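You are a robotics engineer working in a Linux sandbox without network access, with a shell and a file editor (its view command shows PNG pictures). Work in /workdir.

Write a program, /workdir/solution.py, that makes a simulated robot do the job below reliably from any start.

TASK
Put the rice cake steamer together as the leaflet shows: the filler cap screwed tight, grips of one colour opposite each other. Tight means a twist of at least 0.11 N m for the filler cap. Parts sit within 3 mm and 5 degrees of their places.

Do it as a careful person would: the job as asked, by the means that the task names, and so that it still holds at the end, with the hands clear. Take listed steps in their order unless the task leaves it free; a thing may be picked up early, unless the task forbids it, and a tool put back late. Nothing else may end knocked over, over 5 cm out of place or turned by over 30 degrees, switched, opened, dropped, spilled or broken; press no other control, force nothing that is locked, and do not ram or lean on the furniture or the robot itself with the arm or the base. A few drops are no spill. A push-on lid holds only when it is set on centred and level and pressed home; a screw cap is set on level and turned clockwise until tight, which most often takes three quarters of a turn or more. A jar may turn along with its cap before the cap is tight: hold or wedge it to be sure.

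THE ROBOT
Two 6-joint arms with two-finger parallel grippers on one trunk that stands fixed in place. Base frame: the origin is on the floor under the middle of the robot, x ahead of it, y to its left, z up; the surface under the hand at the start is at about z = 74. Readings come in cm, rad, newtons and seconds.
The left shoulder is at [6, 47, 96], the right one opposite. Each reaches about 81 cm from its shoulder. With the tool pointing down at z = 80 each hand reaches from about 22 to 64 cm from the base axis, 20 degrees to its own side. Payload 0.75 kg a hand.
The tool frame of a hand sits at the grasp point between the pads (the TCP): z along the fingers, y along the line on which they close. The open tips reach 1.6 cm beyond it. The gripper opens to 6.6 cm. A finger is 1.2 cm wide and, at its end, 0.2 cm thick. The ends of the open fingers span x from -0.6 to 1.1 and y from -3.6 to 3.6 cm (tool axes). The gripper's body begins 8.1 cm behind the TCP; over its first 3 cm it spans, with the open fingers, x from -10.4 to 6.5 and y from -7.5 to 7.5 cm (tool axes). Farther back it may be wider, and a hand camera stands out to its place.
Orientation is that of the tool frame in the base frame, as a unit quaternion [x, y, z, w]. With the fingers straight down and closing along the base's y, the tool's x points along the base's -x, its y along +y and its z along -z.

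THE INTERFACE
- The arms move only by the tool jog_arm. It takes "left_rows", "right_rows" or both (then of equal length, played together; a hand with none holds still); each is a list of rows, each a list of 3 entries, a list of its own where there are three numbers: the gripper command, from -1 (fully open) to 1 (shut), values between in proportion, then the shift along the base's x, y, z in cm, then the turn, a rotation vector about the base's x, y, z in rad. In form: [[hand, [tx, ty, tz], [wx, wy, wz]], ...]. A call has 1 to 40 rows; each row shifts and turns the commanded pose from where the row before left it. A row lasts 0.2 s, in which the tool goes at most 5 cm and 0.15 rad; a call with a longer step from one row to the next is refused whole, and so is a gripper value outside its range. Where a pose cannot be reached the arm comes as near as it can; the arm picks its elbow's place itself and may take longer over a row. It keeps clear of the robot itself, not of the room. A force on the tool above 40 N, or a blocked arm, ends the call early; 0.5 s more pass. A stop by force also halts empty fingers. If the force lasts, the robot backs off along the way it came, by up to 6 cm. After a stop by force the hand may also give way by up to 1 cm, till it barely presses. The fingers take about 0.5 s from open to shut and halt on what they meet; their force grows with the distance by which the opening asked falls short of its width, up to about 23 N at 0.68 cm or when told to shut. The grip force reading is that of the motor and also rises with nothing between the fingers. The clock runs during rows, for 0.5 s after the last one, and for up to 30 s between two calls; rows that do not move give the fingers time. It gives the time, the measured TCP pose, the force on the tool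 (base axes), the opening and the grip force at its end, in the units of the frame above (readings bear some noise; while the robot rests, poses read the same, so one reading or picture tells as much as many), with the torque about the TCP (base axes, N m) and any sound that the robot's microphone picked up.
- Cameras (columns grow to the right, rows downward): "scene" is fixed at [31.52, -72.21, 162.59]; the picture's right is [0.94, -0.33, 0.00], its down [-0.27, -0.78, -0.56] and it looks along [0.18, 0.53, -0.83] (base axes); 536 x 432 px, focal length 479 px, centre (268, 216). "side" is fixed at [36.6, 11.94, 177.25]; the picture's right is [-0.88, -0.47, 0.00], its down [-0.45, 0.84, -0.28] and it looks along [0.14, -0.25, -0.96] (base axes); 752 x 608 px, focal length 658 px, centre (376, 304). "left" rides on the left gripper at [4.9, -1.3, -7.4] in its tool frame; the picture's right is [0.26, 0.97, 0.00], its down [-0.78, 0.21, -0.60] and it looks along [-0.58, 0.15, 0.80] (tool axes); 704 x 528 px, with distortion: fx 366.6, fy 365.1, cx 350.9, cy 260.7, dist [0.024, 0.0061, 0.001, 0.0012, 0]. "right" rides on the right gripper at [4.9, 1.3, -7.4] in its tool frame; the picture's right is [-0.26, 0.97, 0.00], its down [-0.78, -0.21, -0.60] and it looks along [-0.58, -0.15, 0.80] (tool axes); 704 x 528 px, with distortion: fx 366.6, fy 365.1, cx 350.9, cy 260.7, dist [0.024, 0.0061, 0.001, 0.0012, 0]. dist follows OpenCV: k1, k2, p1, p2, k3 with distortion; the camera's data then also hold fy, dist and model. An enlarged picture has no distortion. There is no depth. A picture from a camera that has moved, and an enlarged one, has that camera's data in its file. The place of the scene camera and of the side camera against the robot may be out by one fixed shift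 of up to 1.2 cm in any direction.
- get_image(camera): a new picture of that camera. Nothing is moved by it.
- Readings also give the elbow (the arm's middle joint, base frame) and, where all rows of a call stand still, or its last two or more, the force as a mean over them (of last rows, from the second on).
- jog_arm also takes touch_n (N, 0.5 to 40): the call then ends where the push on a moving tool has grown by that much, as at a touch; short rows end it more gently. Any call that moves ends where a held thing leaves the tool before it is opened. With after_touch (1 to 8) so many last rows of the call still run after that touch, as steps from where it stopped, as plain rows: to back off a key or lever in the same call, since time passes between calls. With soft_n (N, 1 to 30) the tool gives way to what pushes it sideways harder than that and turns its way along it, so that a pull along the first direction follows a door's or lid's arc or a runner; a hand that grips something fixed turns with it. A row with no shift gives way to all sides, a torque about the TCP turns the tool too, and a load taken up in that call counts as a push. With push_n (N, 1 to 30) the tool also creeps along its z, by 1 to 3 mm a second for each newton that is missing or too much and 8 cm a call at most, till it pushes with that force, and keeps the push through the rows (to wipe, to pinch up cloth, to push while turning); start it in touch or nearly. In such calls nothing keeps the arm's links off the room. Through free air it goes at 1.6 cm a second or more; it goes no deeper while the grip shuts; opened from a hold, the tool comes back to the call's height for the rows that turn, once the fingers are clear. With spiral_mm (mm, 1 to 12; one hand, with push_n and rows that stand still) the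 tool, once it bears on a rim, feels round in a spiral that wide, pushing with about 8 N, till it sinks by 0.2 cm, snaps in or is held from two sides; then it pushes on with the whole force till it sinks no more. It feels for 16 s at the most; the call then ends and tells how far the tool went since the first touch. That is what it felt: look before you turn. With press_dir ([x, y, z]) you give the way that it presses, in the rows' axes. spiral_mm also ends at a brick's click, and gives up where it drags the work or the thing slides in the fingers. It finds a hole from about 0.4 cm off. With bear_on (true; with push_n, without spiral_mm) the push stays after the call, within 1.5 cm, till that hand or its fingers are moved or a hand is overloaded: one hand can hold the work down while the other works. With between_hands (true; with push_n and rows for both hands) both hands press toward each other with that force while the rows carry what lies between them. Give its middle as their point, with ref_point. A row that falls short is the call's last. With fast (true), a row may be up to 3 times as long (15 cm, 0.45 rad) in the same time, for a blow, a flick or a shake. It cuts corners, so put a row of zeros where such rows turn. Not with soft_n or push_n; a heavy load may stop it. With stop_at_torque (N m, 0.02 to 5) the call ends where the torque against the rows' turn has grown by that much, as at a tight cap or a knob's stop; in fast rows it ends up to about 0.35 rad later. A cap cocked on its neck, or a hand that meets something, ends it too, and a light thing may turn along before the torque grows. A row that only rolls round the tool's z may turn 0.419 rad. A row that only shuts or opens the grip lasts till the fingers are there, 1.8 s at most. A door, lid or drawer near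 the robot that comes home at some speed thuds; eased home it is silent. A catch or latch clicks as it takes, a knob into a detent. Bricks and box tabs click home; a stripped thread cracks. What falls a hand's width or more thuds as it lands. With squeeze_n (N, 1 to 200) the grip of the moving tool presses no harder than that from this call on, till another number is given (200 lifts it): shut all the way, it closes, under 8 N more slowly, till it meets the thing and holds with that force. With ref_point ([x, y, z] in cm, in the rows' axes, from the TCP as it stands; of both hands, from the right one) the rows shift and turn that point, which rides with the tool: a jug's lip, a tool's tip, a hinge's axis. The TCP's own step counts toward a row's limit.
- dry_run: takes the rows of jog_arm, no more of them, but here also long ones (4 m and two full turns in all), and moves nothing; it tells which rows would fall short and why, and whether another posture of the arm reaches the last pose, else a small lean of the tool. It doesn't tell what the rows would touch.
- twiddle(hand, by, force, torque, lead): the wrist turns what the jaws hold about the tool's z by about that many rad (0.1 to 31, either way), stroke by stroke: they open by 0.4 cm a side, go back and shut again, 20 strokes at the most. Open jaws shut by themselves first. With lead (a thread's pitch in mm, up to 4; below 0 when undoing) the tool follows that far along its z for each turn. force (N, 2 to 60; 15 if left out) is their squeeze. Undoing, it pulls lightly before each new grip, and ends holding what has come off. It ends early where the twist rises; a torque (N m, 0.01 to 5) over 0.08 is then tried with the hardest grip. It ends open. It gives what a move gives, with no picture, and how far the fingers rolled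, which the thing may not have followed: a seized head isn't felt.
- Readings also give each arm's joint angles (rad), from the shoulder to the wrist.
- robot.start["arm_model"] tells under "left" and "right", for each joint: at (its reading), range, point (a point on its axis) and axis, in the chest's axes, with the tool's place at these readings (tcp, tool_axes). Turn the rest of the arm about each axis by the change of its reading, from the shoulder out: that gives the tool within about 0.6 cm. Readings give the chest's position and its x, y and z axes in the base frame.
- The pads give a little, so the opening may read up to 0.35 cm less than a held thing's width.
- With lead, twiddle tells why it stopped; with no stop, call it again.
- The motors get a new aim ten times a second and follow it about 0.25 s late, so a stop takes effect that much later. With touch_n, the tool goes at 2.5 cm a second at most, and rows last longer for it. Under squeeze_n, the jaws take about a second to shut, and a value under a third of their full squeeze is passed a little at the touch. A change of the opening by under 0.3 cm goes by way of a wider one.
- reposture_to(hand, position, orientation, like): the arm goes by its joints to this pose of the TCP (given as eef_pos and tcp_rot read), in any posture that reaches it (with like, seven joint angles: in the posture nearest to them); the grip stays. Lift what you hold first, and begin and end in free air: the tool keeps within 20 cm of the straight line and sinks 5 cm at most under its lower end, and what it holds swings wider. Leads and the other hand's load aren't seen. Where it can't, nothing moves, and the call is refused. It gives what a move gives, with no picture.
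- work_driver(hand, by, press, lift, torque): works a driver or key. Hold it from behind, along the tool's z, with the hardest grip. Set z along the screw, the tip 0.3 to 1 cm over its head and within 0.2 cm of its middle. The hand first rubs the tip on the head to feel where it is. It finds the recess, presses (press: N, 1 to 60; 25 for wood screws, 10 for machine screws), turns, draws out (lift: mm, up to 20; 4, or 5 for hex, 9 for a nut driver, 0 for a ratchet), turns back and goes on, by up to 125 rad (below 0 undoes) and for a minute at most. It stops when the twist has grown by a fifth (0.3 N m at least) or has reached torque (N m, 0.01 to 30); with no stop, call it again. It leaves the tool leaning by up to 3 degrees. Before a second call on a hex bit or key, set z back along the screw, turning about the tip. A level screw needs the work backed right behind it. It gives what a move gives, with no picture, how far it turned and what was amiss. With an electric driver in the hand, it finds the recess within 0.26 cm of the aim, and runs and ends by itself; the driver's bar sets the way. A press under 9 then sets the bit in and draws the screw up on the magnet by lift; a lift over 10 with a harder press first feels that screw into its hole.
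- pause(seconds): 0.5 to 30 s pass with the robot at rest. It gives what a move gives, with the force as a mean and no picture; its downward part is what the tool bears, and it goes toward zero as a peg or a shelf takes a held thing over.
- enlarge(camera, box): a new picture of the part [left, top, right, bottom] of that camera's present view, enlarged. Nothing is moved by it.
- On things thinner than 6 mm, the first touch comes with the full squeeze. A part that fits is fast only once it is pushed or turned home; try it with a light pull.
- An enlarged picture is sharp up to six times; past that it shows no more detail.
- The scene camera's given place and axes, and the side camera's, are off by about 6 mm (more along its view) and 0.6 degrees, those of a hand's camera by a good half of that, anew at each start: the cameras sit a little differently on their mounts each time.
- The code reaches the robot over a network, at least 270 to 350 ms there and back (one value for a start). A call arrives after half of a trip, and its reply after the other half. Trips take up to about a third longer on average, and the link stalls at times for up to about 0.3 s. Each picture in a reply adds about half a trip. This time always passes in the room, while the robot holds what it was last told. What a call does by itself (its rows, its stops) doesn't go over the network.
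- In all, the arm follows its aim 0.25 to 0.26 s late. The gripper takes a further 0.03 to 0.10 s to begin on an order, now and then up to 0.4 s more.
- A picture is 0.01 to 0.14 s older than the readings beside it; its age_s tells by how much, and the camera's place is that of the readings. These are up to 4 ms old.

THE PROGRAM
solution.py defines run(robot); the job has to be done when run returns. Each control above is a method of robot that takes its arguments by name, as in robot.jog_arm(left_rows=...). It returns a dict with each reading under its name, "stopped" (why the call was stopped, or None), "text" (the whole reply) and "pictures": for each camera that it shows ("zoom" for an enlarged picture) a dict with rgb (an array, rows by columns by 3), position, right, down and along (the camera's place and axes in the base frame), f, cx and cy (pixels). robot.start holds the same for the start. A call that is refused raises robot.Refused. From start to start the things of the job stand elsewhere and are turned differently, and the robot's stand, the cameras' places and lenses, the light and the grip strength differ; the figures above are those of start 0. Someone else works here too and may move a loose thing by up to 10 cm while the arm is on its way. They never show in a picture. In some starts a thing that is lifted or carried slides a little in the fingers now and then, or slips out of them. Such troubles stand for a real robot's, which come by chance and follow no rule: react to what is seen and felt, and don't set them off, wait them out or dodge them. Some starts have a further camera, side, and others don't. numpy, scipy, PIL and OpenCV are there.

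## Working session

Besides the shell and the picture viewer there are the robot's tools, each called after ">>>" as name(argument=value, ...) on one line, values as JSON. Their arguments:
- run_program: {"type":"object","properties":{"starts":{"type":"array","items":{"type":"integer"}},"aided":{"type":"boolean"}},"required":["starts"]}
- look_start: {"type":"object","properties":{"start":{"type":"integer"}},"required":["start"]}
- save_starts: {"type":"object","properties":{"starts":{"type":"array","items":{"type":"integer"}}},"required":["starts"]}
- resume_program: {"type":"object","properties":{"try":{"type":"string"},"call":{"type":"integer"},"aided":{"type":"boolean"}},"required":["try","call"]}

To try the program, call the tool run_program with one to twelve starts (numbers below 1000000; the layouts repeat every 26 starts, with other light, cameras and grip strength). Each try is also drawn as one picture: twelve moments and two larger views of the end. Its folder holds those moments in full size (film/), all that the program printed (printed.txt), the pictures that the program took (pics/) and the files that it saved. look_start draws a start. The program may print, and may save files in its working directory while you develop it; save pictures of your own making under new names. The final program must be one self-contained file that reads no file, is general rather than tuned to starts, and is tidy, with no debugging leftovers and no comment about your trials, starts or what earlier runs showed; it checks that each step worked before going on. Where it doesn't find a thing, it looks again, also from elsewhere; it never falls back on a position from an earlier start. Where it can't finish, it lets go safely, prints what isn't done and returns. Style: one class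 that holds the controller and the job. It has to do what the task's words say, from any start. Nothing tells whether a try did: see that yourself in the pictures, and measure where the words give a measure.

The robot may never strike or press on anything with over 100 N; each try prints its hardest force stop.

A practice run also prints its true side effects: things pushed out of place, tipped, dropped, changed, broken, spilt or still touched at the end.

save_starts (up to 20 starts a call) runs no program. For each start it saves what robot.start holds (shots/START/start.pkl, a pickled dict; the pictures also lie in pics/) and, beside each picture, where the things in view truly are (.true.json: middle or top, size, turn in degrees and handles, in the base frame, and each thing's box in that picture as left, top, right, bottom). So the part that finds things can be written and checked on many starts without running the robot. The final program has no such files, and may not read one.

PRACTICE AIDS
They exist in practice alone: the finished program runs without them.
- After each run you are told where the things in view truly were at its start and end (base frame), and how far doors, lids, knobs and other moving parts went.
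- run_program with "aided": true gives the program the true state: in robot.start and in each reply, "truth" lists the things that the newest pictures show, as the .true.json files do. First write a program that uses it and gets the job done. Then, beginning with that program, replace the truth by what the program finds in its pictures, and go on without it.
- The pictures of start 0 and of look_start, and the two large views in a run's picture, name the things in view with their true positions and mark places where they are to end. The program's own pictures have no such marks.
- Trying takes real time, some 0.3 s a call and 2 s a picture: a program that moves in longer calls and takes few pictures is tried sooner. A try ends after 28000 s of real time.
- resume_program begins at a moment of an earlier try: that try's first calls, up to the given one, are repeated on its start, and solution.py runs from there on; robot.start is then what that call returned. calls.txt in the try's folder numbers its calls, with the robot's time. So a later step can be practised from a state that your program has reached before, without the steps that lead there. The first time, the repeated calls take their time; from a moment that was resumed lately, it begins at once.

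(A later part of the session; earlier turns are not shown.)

```bash
cd /workdir && ls && cat build.sh && wc -l src/* && diff <(cat src_old9/*.py) <(cat src/*.py) | head -200
```

```text
__pycache__
an1.py
an10.py
an11.py
an2.py
an3.py
an4.py
an5.py
an6.py
an7.py
an8.py
an9.py
base0.py
build.sh
data.py
dims.py
dims2.py
dims3.py
dims4.py
dump.py
e1.py
e2.py
e3.py
e4.py
e5.py
e6.py
e7.py
ev.py
final_v1.py
g1.py
g2.py
g2b.py
g3.py
g4.py
g5.py
g6.py
k1.py
kin0.py
lay.py
lay2.py
lay3.py
mk.sh
mock.py
mont.py
p1.py
p2.py
p3.py
p4.py
p5.py
p6.py
pics
plan0.py
plan1.py
r1.py
rec.py
res.py
runs
rv.py
s1.py
shots
solution.py
src
src_old3
src_old5
src_old6
src_old7
src_old8
src_old9
st.py
start0
t1.py
t2.py
t3.py
t4.py
t5.py
t6.py
t7.py
t8.py
tmp
tr.py
v1.py
v10.py
v11.py
v12.py
v13.py
v14.py
v15.py
v16.py
v17.py
v18.py
v19.py
v2.py
v20.py
v3.py
v4.py
v5.py
v6.py
v7.py
v8.py
v9.py
vis0.py
vt.py
#!/bin/bash
# usage: build.sh [dev]
cd /workdir
if [ -z "$1" ]; then
  cat src/a_head.py src/b_vision.py src/c_ctrl.py > solution.py
  printf '\n\ndef run(robot):\n    Steamer(robot).work()\n' >> solution.py
else
  cat src/a_head.py src/b_vision.py src/c_ctrl.py src/dev.py > solution.py
fi
python -m py_compile solution.py && wc solution.py
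   294 src/a_head.py
   529 src/b_vision.py
   990 src/c_ctrl.py
   101 src/dev.py
  1914 total
39c39
< RACK_BOARD, PEG_TOP, GRIP_SEAM, GRAIN = 1.2, 79.0, 0.6, 0.05
---
> RACK_BOARD, PEG_TOP, GRAIN = 1.2, 79.0, 0.05
600,601c600,611
< def measure_seated(view, thing, entry, solids):
<     """The pose of a part that should be in its seat, but may be stuck up to entry higher or askew.
---
> def measure_sleeve(view, thing, entry, solids):
>     """How far up its tube a grip is, by the band of its colour on the side that faces the camera."""
>     shape, step = SHAPES[thing.kind], 0.1
>     heights, length = np.arange(-1, entry + shape.height + 1, step), round((shape.height + 0.6) / step)
>     side = heading(bearing(view.eye - thing.p) + np.linspace(-0.5, 0.5, 7))
>     points = thing.p + shape.radius * side + heights[:, None, None] * UP
>     found = colours(view, project(view, points))
>     clear = (found[..., 3] > 0.99) & ~blocked(points, view.eye, solids)
>     coloured = clear * cue(thing.colour, found)
>     low = np.convolve((2 * coloured - clear).mean(1), np.ones(length), 'valid').argmax()
>     return Record(p=thing.p + heights[low] * UP, axes=thing.axes, share=coloured[low:low + length].mean(),
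>                   sits=heights[low] < 1.0)
603,604c613,617
<     The result tells whether it sits. A grip slides freely, and its seam may pass for its lower edge.
<     """
---
> 
> def measure_seated(view, thing, entry, solids):
>     """The pose of a part that may be stuck askew or up to entry over its seat, and whether it sits."""
>     if thing.kind == 'grip':
>         return measure_sleeve(view, thing, entry, solids)
611,612c624,625
<     low = abs(pose.p[2] - thing.p[2]) < 0.35 + GRIP_SEAM * (thing.kind == 'grip')
<     return altered(pose, sits=low and apart(pose.p, thing.p) < 0.7 and pose.axes[2, 2] > np.cos(most_lean))
---
>     near = abs(pose.p[2] - thing.p[2]) < 0.35 and apart(pose.p, thing.p) < 0.7
>     return altered(pose, sits=near and pose.axes[2, 2] > np.cos(most_lean))
1373,1375c1386,1388
<         if thing.kind == seat.kind and not thing.seat and apart(thing.p, self.foot_of(seat)) < 2.5:
<             if self.inspect(self.right, thing, seat) and thing.kind == 'cap':
<                 self.set_seat(thing, None)  # only the twist tells whether it is tight
---
>         at_seat = thing.kind == seat.kind and not thing.seat and apart(thing.p, self.foot_of(seat)) < 2.5
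>         if at_seat:
>             self.find_in_seat(thing, seat, 0.5)
1389a1403,1404
>         if thing.lost and at_seat:
>             self.find_in_seat(thing, seat, 0.3)  # it is nowhere else, so a fainter likeness will do
1392a1408,1411
>     def find_in_seat(self, thing, seat, least):
>         if self.inspect(self.right, thing, seat, least) and thing.kind == 'cap':
>             self.set_seat(thing, None)  # only the twist tells whether it is tight
> 
1468c1487,1490
<         self.rise(arm, max(around[:, 4].max(initial=0) + 1.2 - foot[2], 2.5) + swing, 0.7)
---
>         height = max(around[:, 4].max(initial=0) + 1.2, foot[2] + 2.5) + swing
>         for _ in range(2):  # the arm first sags under the load
>             if self.held_foot(arm)[2] < height - 0.6:
>                 self.rise(arm, height - self.held_foot(arm)[2], 0.7)
1678c1700
<     def inspect(self, arm, thing, seat):
---
>     def inspect(self, arm, thing, seat, least=0.5):
1694c1716
<             if pose.share > 0.5 and pose.sits:
---
>             if pose.share > least and pose.sits:
1698c1720
<             if pose.share > 0.5:
---
>             if pose.share > least:
1839c1861
<         s.log('  #%d'%view.n,name[8:] or 'see',who,thing.kind,V(r.p),'chg',V(r.p-ref),'err',V(mid-f),'lean %.1f/%.1f'%(np.degrees(np.arccos(min(r.axes[2,2],1))),tilt),'sh %.2f n %d'%(r.share,r.count),'sc %.2f seen %.2f'%(r.score,r.seen) if hasattr(r,'score') else '')
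---
>         s.log('  #%d'%view.n,name[8:] or 'see',who,thing.kind,V(r.p),'chg',V(r.p-ref),'err',V(mid-f),'lean %.1f/%.1f'%(np.degrees(np.arccos(min(r.axes[2,2],1))),tilt),'sh %.2f n %d'%(r.share,getattr(r,'count',0)),'sc %.2f seen %.2f'%(r.score,r.seen) if hasattr(r,'score') else '')
```

```bash
cd /workdir && cat src/a_head.py && sed -n 1,420p src/c_ctrl.py
```

```text
"""Assemble the rice cake steamer with two soft arms and their hand cameras.

Lengths are in cm, angles in rad. A thing's place is the middle of its foot.
"""
from copy import copy, deepcopy
from itertools import chain, product
from types import SimpleNamespace as Record

import cv2
import numpy as np
from numpy.linalg import norm
from scipy import ndimage, optimize
from scipy.sparse.csgraph import dijkstra
from scipy.spatial import cKDTree
from scipy.spatial.transform import Rotation

TABLE, TABLE_WIDTH, LEAFLET_EDGE = 74.0, 130.0, 74.5
FIELD = (26, -82), (84, 70)  # corners of the area that is searched
UP = np.array([0.0, 0.0, 1.0])
MIDDLE = np.array([46.0, 0.0, TABLE])  # both hands reach here

# radius, height: the outline. width: what the fingers close on. tip: how high over the
# foot the fingertips stay. pad: how far beyond the TCP the part's axis crosses the pads.
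SHAPES = {
    'pot': Record(radius=9.8, height=8.5, bore=9.27),
    'guard': Record(radius=9.1, height=2.6, width=1.76, tip=0.75, pad=0.8),
    'lid': Record(radius=9.8, height=5.8, width=2.4, tip=2.25, pad=0.8),
    'cap': Record(radius=1.75, height=1.9, width=3.5, tip=0.55, pad=1.0),
    'seal': Record(radius=1.9, height=1.2, width=3.8, tip=0.2, pad=1.1),
    'tube': Record(radius=1.4, height=12.0, width=2.8, tip=9.4, pad=0.2),
    'grip': Record(radius=1.85, height=5.5, width=3.7, tip=3.3, pad=0.4),
    'nozzle': Record(radius=0.9, height=4.47),
    'neck': Record(radius=1.2, height=1.74),
}
LEDGE, GUARD_PLATE = 4.6, 0.42
SPIGOT, LID_PLATE, FLANGE_TOP, NECK_TOP = 1.0, 1.33, 2.0, 3.07
NOZZLE_CIRCLE, NOZZLE_RADIUS = 5.8, 0.9
GUARD_DOTS, DOT_RADIUS = ((2.8, 8), (5.0, 16), (7.2, 24)), 0.17
RACK_BOARD, PEG_TOP, GRAIN = 1.2, 79.0, 0.05

JOINTS = [0, 1, 3, 4, 5, 6]
HEAVY_JOINTS = np.array([False, True, True, False, False, False])
WRIST_TO_TOOL = np.array([[0.0, 0.0, 1.0], [0.0, 1.0, 0.0], [-1.0, 0.0, 0.0]])
FULL_OPENING, FINGER_END, FINGER_HEEL, LYING_PAD = 6.6, 1.6, 1.0, 1.0
# How far off an arm may be: joint zeros, its base's shift and lean, its camera's shift and turn.
ERROR_SPREAD = np.r_[0.03, 0.012, 0.012, 0.08, 0.04, 0.05, 0.7, 0.4, 0.35, 0.005, 0.007, 0.3, 0.25, 0.4, [0.005] * 3]
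STRETCH = 59.6  # greatest distance from shoulder to wrist that is asked for

# kind, colour, how many
PARTS = (('cap', None, 1), ('grip', 'green', 2), ('grip', 'purple', 2), ('tube', None, 4),
         ('pot', None, 1), ('lid', None, 1), ('guard', None, 1), ('seal', None, 4))
# Tool poses to survey from: reach, height, and in degrees the bearing toward the middle, swing and tilt.
SURVEY = ((30, 113, 60, 0, -8), (30, 113, 40, 0, -8), (30, 113, 20, 0, -8), (30, 113, 8, -20, -8),
          (30, 113, -24, 0, -8), (45, 104, -12, -25, -10), (45, 104, 7, -30, -10), (48, 102, 10, 35, 0),
          (42, 108, 22, -30, 12), (48, 102, 36, 30, -12), (46, 104, 52, -20, 5))
SURVEY_SHIFT = (3, 0, 3, -8, 0)  # from one survey to the next
# Tool poses about a disc to calibrate from: how far short of it, height, swing and tilt.
CLOSE_UPS = ((12, 98, 0, 0), (10, 96, 1.0, 0), (10, 96, -1.0, 0),
             (7, 92, 0, 0.5), (8, 92, 0.5, 0.25), (8, 92, -0.5, 0.25))
OVERLOOKS = ((12, 103, 0, 0), (14, 105, 0.6, 0.1), (14, 105, -0.6, 0.1))
# The hand's tilts against a part's axis, in degrees. A hop moves a part to another place on the table.
INSTALL_TILTS, HOP_TILTS = (0, 10, 20, 28), (0, 10, 20, 28, 36, 44, 50)
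RIGHTING_TILTS = HOP_TILTS + (-10, -20, -28, -38, -44, -50)
# What it costs, a hop being about 3, to leave a part so far from the right shoulder.
COST_OF_REACH = (30, 38, 54, 62, 64, 68, 72, 100), (2.0, 0.0, 0.0, 2.0, 4.0, 5.0, 10.0, 20.0)
GUARD_REACH, WORK_REACH, HOOK_DEPTH, LONGEST_PUSH = 63.0, 57.5, 2.2, 15.0
SHOULDER_LIMIT, WRIST_LIMIT = 1.2, 2.1
TIGHT_TWIST, CAP_PUSH, CAP_START, PITCH, STROKE = 0.2, 5.0, 0.32, 0.2, 2.55
WIGGLE, SINK_PER_CIRCLE = 0.15, 0.14
PLAY_TO_TAKE, PLAY_TO_LEAVE = 1.7, 1.0  # how much wider than a part the fingers open
STILL = np.zeros(3), np.zeros(3)


# ---------------------------------------------------------------- geometry

def rot(vector):
    return cv2.Rodrigues(np.asarray(vector, float))[0]


def rotvec(matrix):
    return Rotation.from_matrix(matrix).as_rotvec()


def turn(axis, angle):
    """Rotation about the x (0), y (1) or z (2) axis."""
    c, s = np.cos(angle), np.sin(angle)
    return np.array([[[1, 0, 0], [0, c, -s], [0, s, c]],
                     [[c, 0, s], [0, 1, 0], [-s, 0, c]],
                     [[c, -s, 0], [s, c, 0], [0, 0, 1]]][axis])


def orient(azimuth, tilt=0.0):
    """Tool axes with the fingers down, leaning out by tilt toward azimuth; the jaws close level."""
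    return turn(2, azimuth) @ turn(1, np.pi / 2 - tilt) @ WRIST_TO_TOOL


def bearing(vector):
    return np.arctan2(vector[1], vector[0])


def heading(angle):
    return np.stack([np.cos(angle), np.sin(angle), np.zeros_like(angle)], -1)


def ring(radius, z, count, phase=0.0):
    return radius * heading(phase + np.arange(count) * 2 * np.pi / count) + z * UP


def apart(a, b):
    """Level distance."""
    return norm(a[..., :2] - b[..., :2], axis=-1)


def off_segment(point, a, b):
    """Level distance of a point from the segments a-b."""
    way, to = (b - a)[..., :2], (point - a)[..., :2]
    share = np.clip((way * to).sum(-1) / ((way * way).sum(-1) + 1e-9), 0, 1)
    return norm(to - share[..., None] * way, axis=-1)


def make_thing(kind, colour, p):
    return Record(kind=kind, colour=colour, p=p, axes=np.eye(3), seat=None, load=0, lost=False, tried=[])


def cheapest(plans):
    return min(filter(None, plans), key=lambda plan: plan.cost, default=None)


def berth(thing):
    """How far a loose thing has to stay from the middle of the pot or of a disc."""
    return SHAPES['pot'].radius + SHAPES[thing.kind].radius + (3.5 if thing.kind == 'grip' else 1.5)


def hover(thing):
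    """How far over their hold on a thing the fingertips are clear of it."""
    return 2.5 if thing.kind == 'lid' else SHAPES[thing.kind].height - SHAPES[thing.kind].tip + 1.2


def lean_of(thing):
    return np.arccos(np.clip(thing.axes[2, 2], -1, 1))


def fallen(thing):
    return lean_of(thing) > 0.1


def lying(thing):
    return lean_of(thing) > 1.0


def turn_over(thing):
    """Takes a thing's other end for its foot."""
    thing.p, thing.axes = thing.p + SHAPES[thing.kind].height * thing.axes[:, 2], thing.axes * [1, -1, -1]


# ---------------------------------------------------------------- the arm

def make_arm(model, chest):
    """Link lengths from the arm model; a mirrored arm's joints are given the usual signs."""
    side = np.sign(model['axis'][0][2])
    sign = np.array([side, 1, 1, side, 1, side])
    point, at = np.array(model['point']) + chest, np.array(model['at'])[JOINTS] * sign
    shoulder, elbow, wrist = point[1], point[3], point[5]
    upper = elbow - shoulder
    return Record(
        shoulder=shoulder, lean=np.eye(3), offsets=np.zeros(6), upper=norm(upper), fore=norm(wrist - elbow),
        hand=norm(np.array(model['tcp']) + chest - wrist),
        rise=np.arctan2(upper[2], upper @ heading(at[0])) + at[1])


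def set_errors(arm, errors):
    """Sets how the real arm differs from the ideal one: joint zeros, its base's pose, its camera's mount."""
    arm.errors, arm.offsets = errors, errors[:6]
    arm.shoulder, arm.lean = arm.ideal.shoulder + errors[6:9], rot([*errors[9:11], 0])
    arm.mount = arm.ideal.mount[0] + errors[11:14], rot(errors[14:]) @ arm.ideal.mount[1]


def elbow_of(arm, q):
    q = q + arm.offsets
    rise = arm.rise - q[1]
    return arm.shoulder + arm.upper * arm.lean @ (np.cos(rise) * heading(q[0]) + np.sin(rise) * UP)


def forward(arm, q):
    elbow, q = elbow_of(arm, q), q + arm.offsets
    fore = arm.lean @ turn(2, q[0]) @ turn(1, q[1] + q[2] - np.pi / 2)
    R = fore @ turn(0, q[3]) @ turn(1, q[4]) @ turn(0, q[5]) @ WRIST_TO_TOOL
    return elbow + arm.fore * fore[:, 0] + arm.hand * R[:, 2], R


def inverse(arm, p, R):
    """Joint angles with the elbow up; a wrist out of reach is drawn in."""
    w = (p - arm.hand * R[:, 2] - arm.shoulder) @ arm.lean
    d = min(norm(w), arm.upper + arm.fore - 0.02)
    pitch = np.arctan2(w[2], np.hypot(w[0], w[1]))
    upper = pitch + np.arccos((d * d + arm.upper ** 2 - arm.fore ** 2) / (2 * d * arm.upper))
    fore = pitch - np.arccos((d * d + arm.fore ** 2 - arm.upper ** 2) / (2 * d * arm.fore))
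    M = (arm.lean @ turn(2, bearing(w)) @ turn(1, -fore)).T @ R @ WRIST_TO_TOOL.T
    way = -1 if M[2, 0] > 0 else 1
    return np.array([bearing(w), arm.rise - upper, np.pi / 2 - fore - arm.rise + upper,
                     np.arctan2(way * M[1, 0], -way * M[2, 0]), way * np.arccos(np.clip(M[0, 0], -1, 1)),
                     np.arctan2(way * M[0, 1], way * M[0, 2])]) - arm.offsets


def jacobian(arm, q, offset):
    """How a point that rides with the tool shifts, and how the tool turns, with each joint."""
    p, R = forward(arm, q)
    poses = [forward(arm, q + 1e-4 * unit) for unit in np.eye(6)]
    return np.array([np.r_[at - p + (axes - R) @ offset, rotvec(axes @ R.T)] for at, axes in poses]).T / 1e-4


def strain(arm, p, R):
    """A cost that grows as the arm nears its full stretch or its limits, or its wrist gets straight."""
    stretch, q = norm(p - arm.hand * R[:, 2] - arm.shoulder), inverse(arm, p, R)
    if stretch > STRETCH or q[1] > SHOULDER_LIMIT or not 0.2 < q[4] < WRIST_LIMIT:
        return np.inf
    return 0.25 * max(stretch - 56.5, 0) ** 2 + 3 * max(0.45 - q[4], 0)


def within_reach(arm, p, R):
    """The same TCP place, drawn in toward the shoulder if the wrist cannot get there."""
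    w = p - arm.hand * R[:, 2] - arm.shoulder
    out = np.hypot(w[0], w[1]) - np.sqrt(STRETCH ** 2 - w[2] ** 2)
    return p - max(out, 0.0) * heading(bearing(w))


def droop(arm, q):
    """Per joint, how far it hangs off its aim, and the half-width of its friction band."""
    p, R = forward(arm, q)
    out = [(at - arm.shoulder) @ heading(q[0]) for at in (elbow_of(arm, q), p - arm.hand * R[:, 2], p)]
    load = 0.094 * out[0] + 0.092 * out[1] + 0.035 * out[2]
    sag = np.array([0, 0.0036 * load, 0.003, 0, 0, 0])
    band = np.array([0.0025, 0.0095 + 0.00145 * load, 0.008, 0.0025, 0.0037, 0.004])
    return sag, band


def hand_outline(opening):
    """Points on the fingers, the gripper's body and its cameras, in the tool frame."""
    points = []
    for back in np.arange(0.0, 9.8, 1.2):
        for side in (-1, 1):
            for x in (-0.55 - 0.04 * back, max(FINGER_HEEL, 0.55 + 0.24 * back)):
                for y in (0.0, 0.25 + 0.2 * back, 0.25 + 0.4 * back):
                    points.append((x, side * (opening / 2 + y), FINGER_END - back))
    for z, wide in ((-8.1, 5.5), (-11.1, 5.5), (-15.0, 3.0), (-20.0, 3.0)):
        points += [(x, y, z) for x in (-3.0, -1.0, 1.0, 3.0) for y in np.linspace(-wide, wide, 7)]
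    points += [(x, y, z) for x in np.linspace(-10.4, -4.5, 4) for y in (-2.4, 0, 2.4) for z in (-8.1, -12)]
    points += [(x, y, z) for x in (3.8, 5.2, 6.5) for y in (-2.6, -1, 1, 2.6) for z in (-7.2, -10.5)]
    return np.array(points)


def grasp_pose(kind, foot, azimuth, tilt, axis=UP):
    """The tool pose that holds a part, tilted against the part's axis."""
    shape, lean = SHAPES[kind], np.arctan2(-axis @ heading(azimuth), axis[2])
    R = orient(azimuth, tilt + lean)
    height = shape.tip + (FINGER_END - shape.pad) * np.cos(tilt) + FINGER_HEEL * abs(np.sin(tilt))
    return foot + height * axis - (LYING_PAD if abs(lean) > 1 else shape.pad) * R[:, 2], R


def gaps(points, solids):
    """Least distance of the points from each upright hollow cylinder (x, y, bore, radius, top)."""
    d = np.hypot(points[:, :1] - solids[:, 0], points[:, 1:2] - solids[:, 1])
    beside, above = np.maximum(d - solids[:, 3], solids[:, 2] - d), points[:, 2:] - solids[:, 4]
    return np.where((beside > 0) & (above > 0), np.hypot(beside, above), np.maximum(beside, above)).min(0)


def nozzles_of(thing):
    """A lid's nozzles as upright cylinders; other things have none."""
    tops = thing.p + ring(NOZZLE_CIRCLE, SHAPES['lid'].height, 4) @ thing.axes.T
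    return [(x, y, -9, NOZZLE_RADIUS, z) for x, y, z in tops if thing.kind == 'lid']


def solids_of(thing):
    x, y, z = thing.p
    shape = SHAPES[thing.kind]
    if fallen(thing):
        ends = thing.p + np.vstack([ring(shape.radius, height, 12) for height in (0, shape.height)]) @ thing.axes.T
        return [(*ends.mean(0)[:2], -9, apart(ends, ends.mean(0)).max(), ends[:, 2].max())]
    if thing.kind == 'pot':
        return [(x, y, shape.bore, shape.radius, z + shape.height)]
    if thing.kind == 'guard':
        return [(x, y, -9, shape.radius, z + GUARD_PLATE), (x, y, -9, shape.width / 2, z + shape.height)]
    if thing.kind == 'lid':
        return [(x, y, -9, shape.radius, z + LID_PLATE), (x, y, -9, shape.width / 2, z + NECK_TOP), *nozzles_of(thing)]
    return [(x, y, -9, shape.radius, z + shape.height)]


def underside(kind):
    """Points on a carried thing that may meet something, about its foot."""
    radius = SHAPES[kind].radius
    if radius > 5:
        return np.vstack([ring(r, 0, int(4 * r)) for r in (radius, 0.7 * radius, 0.35 * radius)])
    return np.vstack([ring(radius, z, 8) for z in (0, SHAPES[kind].height / 2)])



class Steamer:
    """The controller and the job. The right hand assembles; the left one hands things over.

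    A step that does not work raises RuntimeError; the job then goes on from what is seen.
    """

    def __init__(self, robot):
        self.robot = robot
        self.state = robot.start
        self.things, self.seats, self.routes, self.sweeps = [], [], None, 0
        self.fixtures = [(0.0, 0.0, -9, 1.0, 0.0)]
        self.left, self.right = self.arms = [self.set_up_arm(name) for name in ('left', 'right')]

    def set_up_arm(self, name):
        ideal = make_arm(self.state['arm_model'][name], np.array(self.state['chest position']))
        p, R = self.reading(name)
        eye, axes = camera_of(self.state['pictures'][name])
        ideal.mount = R.T @ (eye - p), R.T @ axes
        arm = altered(ideal, name=name, ideal=ideal, q=inverse(ideal, p, R), lag=np.zeros(6), grip=-1.0,
                      hold=None, parked=False, balance=np.ones(3))
        set_errors(arm, 0 * ERROR_SPREAD)
        self.infer_aim(arm)
        return arm

    # ------------------------------------------------------------ moving

    def reading(self, name):
        return np.array(self.state[name + '_eef_pos']), Rotation.from_quat(self.state[name + '_tcp_rot']).as_matrix()

    def pose(self, arm):
        """Where the tool really is."""
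        return forward(arm, arm.q)

    def held_foot(self, arm):
        p, R = self.pose(arm)
        return p + R @ arm.hold.foot

    def borne(self, arm):
        """The upward force on the tool."""
        return self.state[arm.name + '_contact_force'][2]

    def opening(self, arm):
        return self.state[arm.name + '_opening']

    def infer_aim(self, arm):
        """The commanded pose that goes with the readings and the friction taken up."""
< truncated lines 343-468 >
..., *middle, tops[1], ends[1]]
            legs = [(a, b) for a, b in zip(corners, corners[1:]) if norm(a[0] - b[0]) > 0.01 or a[1] is not b[1]]
            spare = min(self.room(arm, at, axes, solids, outline).min()
                        - min(2.5, *(need + 0.4 * apart(at, end[0]) for need, end in zip(needed, ends)))
                        for leg in legs for at, axes in self.line(arm, *leg, 1.5))
            if best is None or spare > best[0]:
                best = spare, legs
            if spare > 0:
                break
        self.follow(arm, [pose for leg in best[1] for pose in self.line(arm, *leg, 2.2 if arm.hold else 3.0)])

    def park(self, arm):
        azimuth = -0.15 * np.sign(arm.shoulder[1])
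        arm.parked = True
        self.travel(arm, np.r_[(arm.shoulder + 28 * heading(azimuth))[:2], 104], orient(azimuth))
        arm.parked = True

    def set_fingers(self, arm, opening):
        arm.grip = float(np.clip(1 - 2 * opening / FULL_OPENING, -1, 1))
        self.jog(arm, [STILL])

    # ------------------------------------------------------------ planning

    def loose(self):
        return [thing for thing in self.things if thing.seat is None and thing.kind != 'pot']

    def solids(self, *without):
        """Everything that stands about, as upright cylinders."""
        absent = [arm.hold.thing for arm in self.arms if arm.hold] + list(without)
        present = [t for t in self.things if not t.lost and not any(t is other for other in absent)]
        return np.array([s for t in present for s in solids_of(t)] + self.fixtures)

    def room(self, arm, p, R, solids, outline, carried=True):
        """The gap between the arm, with what it holds, and each solid."""
        wrist, elbow = p - arm.hand * R[:, 2], elbow_of(arm, inverse(arm, p, R))
        points = [outline @ R.T + p, np.linspace(wrist, elbow, 12) - 4.5 * UP]
        if arm.hold and carried:
            points.append(p + (arm.hold.foot + underside(arm.hold.thing.kind) @ arm.hold.axes.T) @ R.T)
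        return gaps(np.vstack(points), solids)

    def best_azimuth(self, arm, thing, tilt, solids, lift, play):
        """The cheapest way to have the open fingers about a thing, and lift higher: (cost, azimuth)."""
        outline, axis = hand_outline(SHAPES[thing.kind].width + play), thing.axes[:, 2]
        best = np.inf, None
        for swing in np.radians(sorted(range(-108, 109, 12), key=abs)):
            azimuth = bearing(thing.p - arm.shoulder) + swing
            p, R = grasp_pose(thing.kind, thing.p, azimuth, tilt, axis)
            if abs(axis @ R[:, 1]) > 0.11 or p[2] + (outline @ R[2]).min() < TABLE:
                continue
            cost = abs(swing) * (0.3 + 2 * abs(tilt)) + max(strain(arm, p, R), strain(arm, p + lift * UP, R))
            if cost >= best[0]:
                continue
            room = np.minimum(*(self.room(arm, p + z * UP, R, solids, outline, False) for z in (0, lift)))
            cost += 1.5 * (np.clip(1.6 - room, 0, None) ** 2).sum()
            if room.min() > 0.05 and cost < best[0]:
                best = cost, azimuth
        return best

    def plan_carry(self, arm, thing, spots, tilts, lift=4.0):
        """The best of the spots to bring a thing to, with the hand's tilt and its azimuths at both ends."""
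        best = Record(cost=np.inf)
        around = np.vstack([self.solids(thing), *(nozzles_of(thing) if fallen(thing) else solids_of(thing))])
        for tilt in np.radians(tilts):
            awkward = 4 * tilt ** 2 + 1.5 * thing.tried.count((arm.name, tilt))
            if spots and spots[0].cost + awkward < best.cost:
                first, azimuth = self.best_azimuth(arm, thing, tilt, around, 4.0, PLAY_TO_TAKE)
                reach = STRETCH + arm.hand * np.sin(tilt)
                for spot in [spot for spot in spots if reach - 36 < apart(spot.foot, arm.shoulder) < reach][:40]:
                    effort = first + awkward
                    if spot.cost + effort < best.cost:
                        solids, there = self.solids(thing, *spot.blockers), make_thing(thing.kind, None, spot.foot)
                        more, final = self.best_azimuth(arm, there, tilt, solids, lift, PLAY_TO_LEAVE)
                        if spot.cost + effort + more < best.cost:
                            best = altered(spot, cost=spot.cost + effort + more, effort=effort + more + 3,
                                           thing=thing, arm=arm, tilt=tilt, azimuth=azimuth, final=final)
        return best if best.cost < np.inf else None

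    def spots_for(self, thing, stops=(), reserved=()):
        """Places on the table for a thing, off the pot's way through the stops and the reserved places, best first.

        For a disc they may have small parts on them, which then have to go first.
        """
        radius = SHAPES[thing.kind].radius
        inset = min(radius + 2, 7)
        feet = level_grid(self.table[0] + inset, self.table[1] - inset, 2.0, TABLE)
        small = [t for t in self.loose() if radius > 5 > SHAPES[t.kind].radius and t.kind != 'tube']
        blocks = np.array([apart(feet, t.p) < berth(t) for t in small]).reshape(-1, len(feet))
        solids = self.solids(thing, *small)
        gap = (apart(feet[:, None], solids[:, :2]) - solids[:, 3] - radius
               - np.clip(solids[:, 4] - TABLE - 6, 0, 12) / 4).min(1)
        for a, b in [*zip([self.pot.p, *stops], stops), *zip(reserved, reserved)]:
            gap = np.minimum(gap, off_segment(feet, a, b) - berth(thing) + 0.8)
        if stops:
            gap[self.shaded(thing, feet, stops[-1])] = 0
        cost = np.interp(apart(feet, self.right.shoulder), *COST_OF_REACH) + 0.02 * apart(feet, thing.p)
        cost += 0.4 * np.clip(4 - gap, 0, None) + 2.5 * blocks.sum(0)
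        if radius < 5 and not self.lid.seat:
            cost += 0.15 * np.clip(18 - apart(feet, MIDDLE), 0, None)
        return [Record(foot=feet[k], cost=cost[k], seat=None, blockers=[t for t, b in zip(small, blocks[:, k]) if b])
                for k in np.argsort(cost) if gap[k] > 1.5]

    def shaded(self, thing, place, pot):
        """Whether the pot would stand on a small part's place, or where the hand leans in to reach it."""
        out = apart(place, self.right.shoulder)[..., None]
        lean = np.clip(out - 55, 0, 10) * (SHAPES[thing.kind].radius < 5)
        return off_segment(pot, place, place + (self.right.shoulder - place) * lean / out) < berth(thing)

    def in_the_way(self, thing, a, b):
        """Whether a thing hinders the pot on the legs from a to b."""
        passing = np.minimum(berth(thing), apart(thing.p, a) - 0.3)
        return (off_segment(thing.p, a, b) < passing) | (apart(thing.p, b) < berth(thing))

    def plan_hop(self, thing, limit=np.inf, reserved=()):
        """How to set a thing down within limit of the right shoulder, or else first something that is in its way.

        If it cannot get off the pot's way at once, it first comes nearer.
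        """
        early, late = self.routes
        nearer = min(limit, max(apart(thing.p, self.right.shoulder) - 4, 58 * fallen(thing)))
        tilts = RIGHTING_TILTS if fallen(thing) else HOP_TILTS
        for stops, within in ((early + late * (thing is not self.guard), limit), (early, limit), ([], nearer)):
            spots = [spot for spot in self.spots_for(thing, stops, reserved)
                     if apart(spot.foot, thing.p) > 4 and apart(spot.foot, self.right.shoulder) < within]
            plan = cheapest(self.plan_carry(arm, thing, spots, tilts) for arm in self.arms)
            if plan:
                return self.plan_hop(plan.blockers[0], reserved=[plan.foot]) if plan.blockers else plan
        return None

    def plan_righting(self, thing):
        """The hop that stands a fallen thing up again; one that lies, on the end that is easier."""
        plan = self.plan_hop(thing)
        if lying(thing):
            turn_over(thing)
            other = self.plan_hop(thing)
            if cheapest([plan, other]) is other:
                return other
            turn_over(thing)
        return plan

    def plan_install(self, thing, seat):
        """How the right hand brings a thing to its seat, letting go as low as the hand can get."""
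        tilts = (0,) if thing.kind == 'cap' else INSTALL_TILTS
        for drop in (0.5, 2.0, 3.5) if thing.kind == 'grip' else (0.0,):
            spot = Record(foot=self.foot_of(seat) + drop * UP, cost=0.0, seat=seat, blockers=[])
            plan = self.plan_carry(self.right, thing, [spot], tilts, seat.entry + 1.6 - drop)
            if plan:
                return plan
        return None

    def plan_drag(self, goal):
        """The arm and the tool poses that slide the pot to goal with shut fingers.

        They pull inside its leading wall, or for a short way push outside the trailing one.
        """
        shape, start, outline = SHAPES['pot'], self.pot.p, hand_outline(0.0)
        way, solids = (goal - start) / apart(goal, start), self.solids(self.pot, *self.placed())
        walls = (shape.bore, -shape.radius) if apart(goal, start) < LONGEST_PUSH + 2 else (shape.bore,)
        plans = []
        for arm, wall, tilt in product(self.arms, walls, np.radians(HOP_TILTS)):
            poses, cost = [], 2 + tilt ** 2 + (wall < 0)
            for middle, slack in ((start, 1.2), (goal, 0.0)):
                R = orient(bearing(middle + wall * way - arm.shoulder), tilt)
                finger = np.linspace(outline[:12], outline[36:48], 20).reshape(-1, 3) @ R.T
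                lift = shape.height - HOOK_DEPTH - finger[:, 2].min()
                lead = (finger[finger[:, 2] + lift < shape.height] @ way).max()
                poses.append((middle + (wall - lead - slack) * way + lift * UP, R))
                over_rim = gaps(outline[60:] @ R.T + poses[-1][0], np.array(solids_of(altered(self.pot, p=middle))))
                cost += strain(arm, *poses[-1]) + 10 * max(0.7 - over_rim[0], 0)
            if cost < np.inf:
                room = min(self.room(arm, *pose, solids, outline).min() for pose in self.line(arm, *poses, 3.0))
                cost += 10 * max(1.0 - room, 0)
                plans.append(Record(thing=self.pot, foot=goal, seat=None, cost=cost, effort=cost, arm=arm,
                                    poses=poses, way=way))
        return cheapest(plans)

    def routes_from(self, start, reach, things, count):
        """Some different routes, as lists of stops, that bring the pot within reach of the right shoulder."""
        radius = SHAPES['pot'].radius
        pegs = np.array([solid for solid in self.fixtures if solid[4] == PEG_TOP])
        nodes = level_grid(self.table[0] + radius - 2, self.table[1] - radius + 1, 2.0, TABLE)
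        nodes = np.vstack([start, nodes[nodes[:, 1] < start[1] + 4]])
        a, b = nodes[:, None], nodes[None]
        way = (b - a) / (apart(a, b)[..., None] + 1e-6)
        pull, push = (np.min([np.maximum(*(apart(end + wall * way, arm.shoulder) for end in (a, b)))
                              for arm in self.arms], 0) for wall in (6.5, -12.0))
        out = np.where(apart(a, b) < LONGEST_PUSH, np.minimum(pull, np.maximum(push, 66)), pull)
        cost = 2 + 0.03 * apart(a, b) + np.where(out < 69.5, 0.3 * np.clip(out - 63, 0, None), np.inf)
        for peg in pegs:
            cost[off_segment(peg[:2], a[..., :2], b[..., :2]) < min(radius + 4, apart(start, peg) - 0.1)] = np.inf
        for thing in things:
            cost += self.in_the_way(thing, a, b) * (3.0 if thing.kind in ('lid', 'guard') else 2.0)
        total, previous = dijkstra(np.where(np.isfinite(cost), cost, 0), indices=0, return_predecessors=True)
        total += np.interp(apart(nodes, self.right.shoulder) - reach, (-20, -10, -5, -2, 0, 0.1), (8, 0, 0, 1, 3, 99))
        if reach == WORK_REACH:
            total += 0.5 * np.clip(15 - apart(nodes[:, None], pegs).min(1), 0, None)
            total += 0.4 * np.clip(28 - apart(nodes, MIDDLE), 0, None)
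        while count and total.min() < 99:
            route = [int(total.argmin())]
            total[apart(nodes, nodes[route[0]]) < 5], count = np.inf, count - 1
            while route[-1]:
                route.append(previous[route[-1]])
            yield list(nodes[route[-2::-1]])

    def choose_routes(self):
        """Picks the pot's way to where the guard can go in, and on to where the work is done."""
        things = [thing for thing in self.loose() if thing.kind != 'tube']
        others, least = [thing for thing in things if thing is not self.guard], np.inf
        self.routes = [], []
        if not self.lid.seat:
            for early in [[]] if self.guard.seat else self.routes_from(self.pot.p, GUARD_REACH, things, 8):
                for late in self.routes_from([self.pot.p, *early][-1], WORK_REACH, others, 3):
                    effort = self.rehearse((early, late), least)
                    if effort < least:
                        least, self.routes = effort, (early, late)

    def rehearse(self, routes, bound):
        """The effort for the rest of the job by these routes, worked out on a copy of the map."""
        twin, effort = copy(self), 0.0
        twin.things, twin.seats, twin.pot, twin.guard, twin.lid, twin.routes = deepcopy(
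            (self.things, self.seats, self.pot, self.guard, self.lid, routes))
        while twin.next_seat():
            move = twin.next_move()
            waiting = len(twin.seats) - len(twin.placed())
            if move is None or effort + 4 * waiting > min(bound, 250):
                return 250 + waiting
            effort += move.effort
            twin.book(move)
        return effort

    def next_move(self):
        """The next pull at the pot, hop of a part or step of the leaflet; None if there is no way on."""
        for plan in filter(None, (self.plan_righting(thing) for thing in self.loose() if fallen(thing))):
            return plan
        early, late = self.routes
        route = early or (late if self.guard.seat else [])
        if route:
            for thing in sorted(self.loose(), key=lambda t: (SHAPES[t.kind].radius > 5, t.p[0])):
                if thing.kind != 'tube' and (self.in_the_way(thing, self.pot.p, route[0])
                                             or len(early + late) == 1 and self.shaded(thing, thing.p, route[0])):
                    return self.plan_hop(thing)
            return self.plan_drag(route[0])
        seat = self.next_seat()
        things = [t for t in self.loose() if t.kind == seat.kind and t.colour == seat.colour]
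        things.sort(key=lambda t: (apart(t.p, self.foot_of(seat)) > 2,
                                   apart(t.p, self.pot.p if t.kind == 'tube' else self.right.shoulder)))
        moves = chain((self.plan_install(thing, seat) for thing in things if len(thing.tried) < 3),
                      (self.plan_hop(thing, max(apart(thing.p, self.right.shoulder) - 4, 58)) for thing in things),
```

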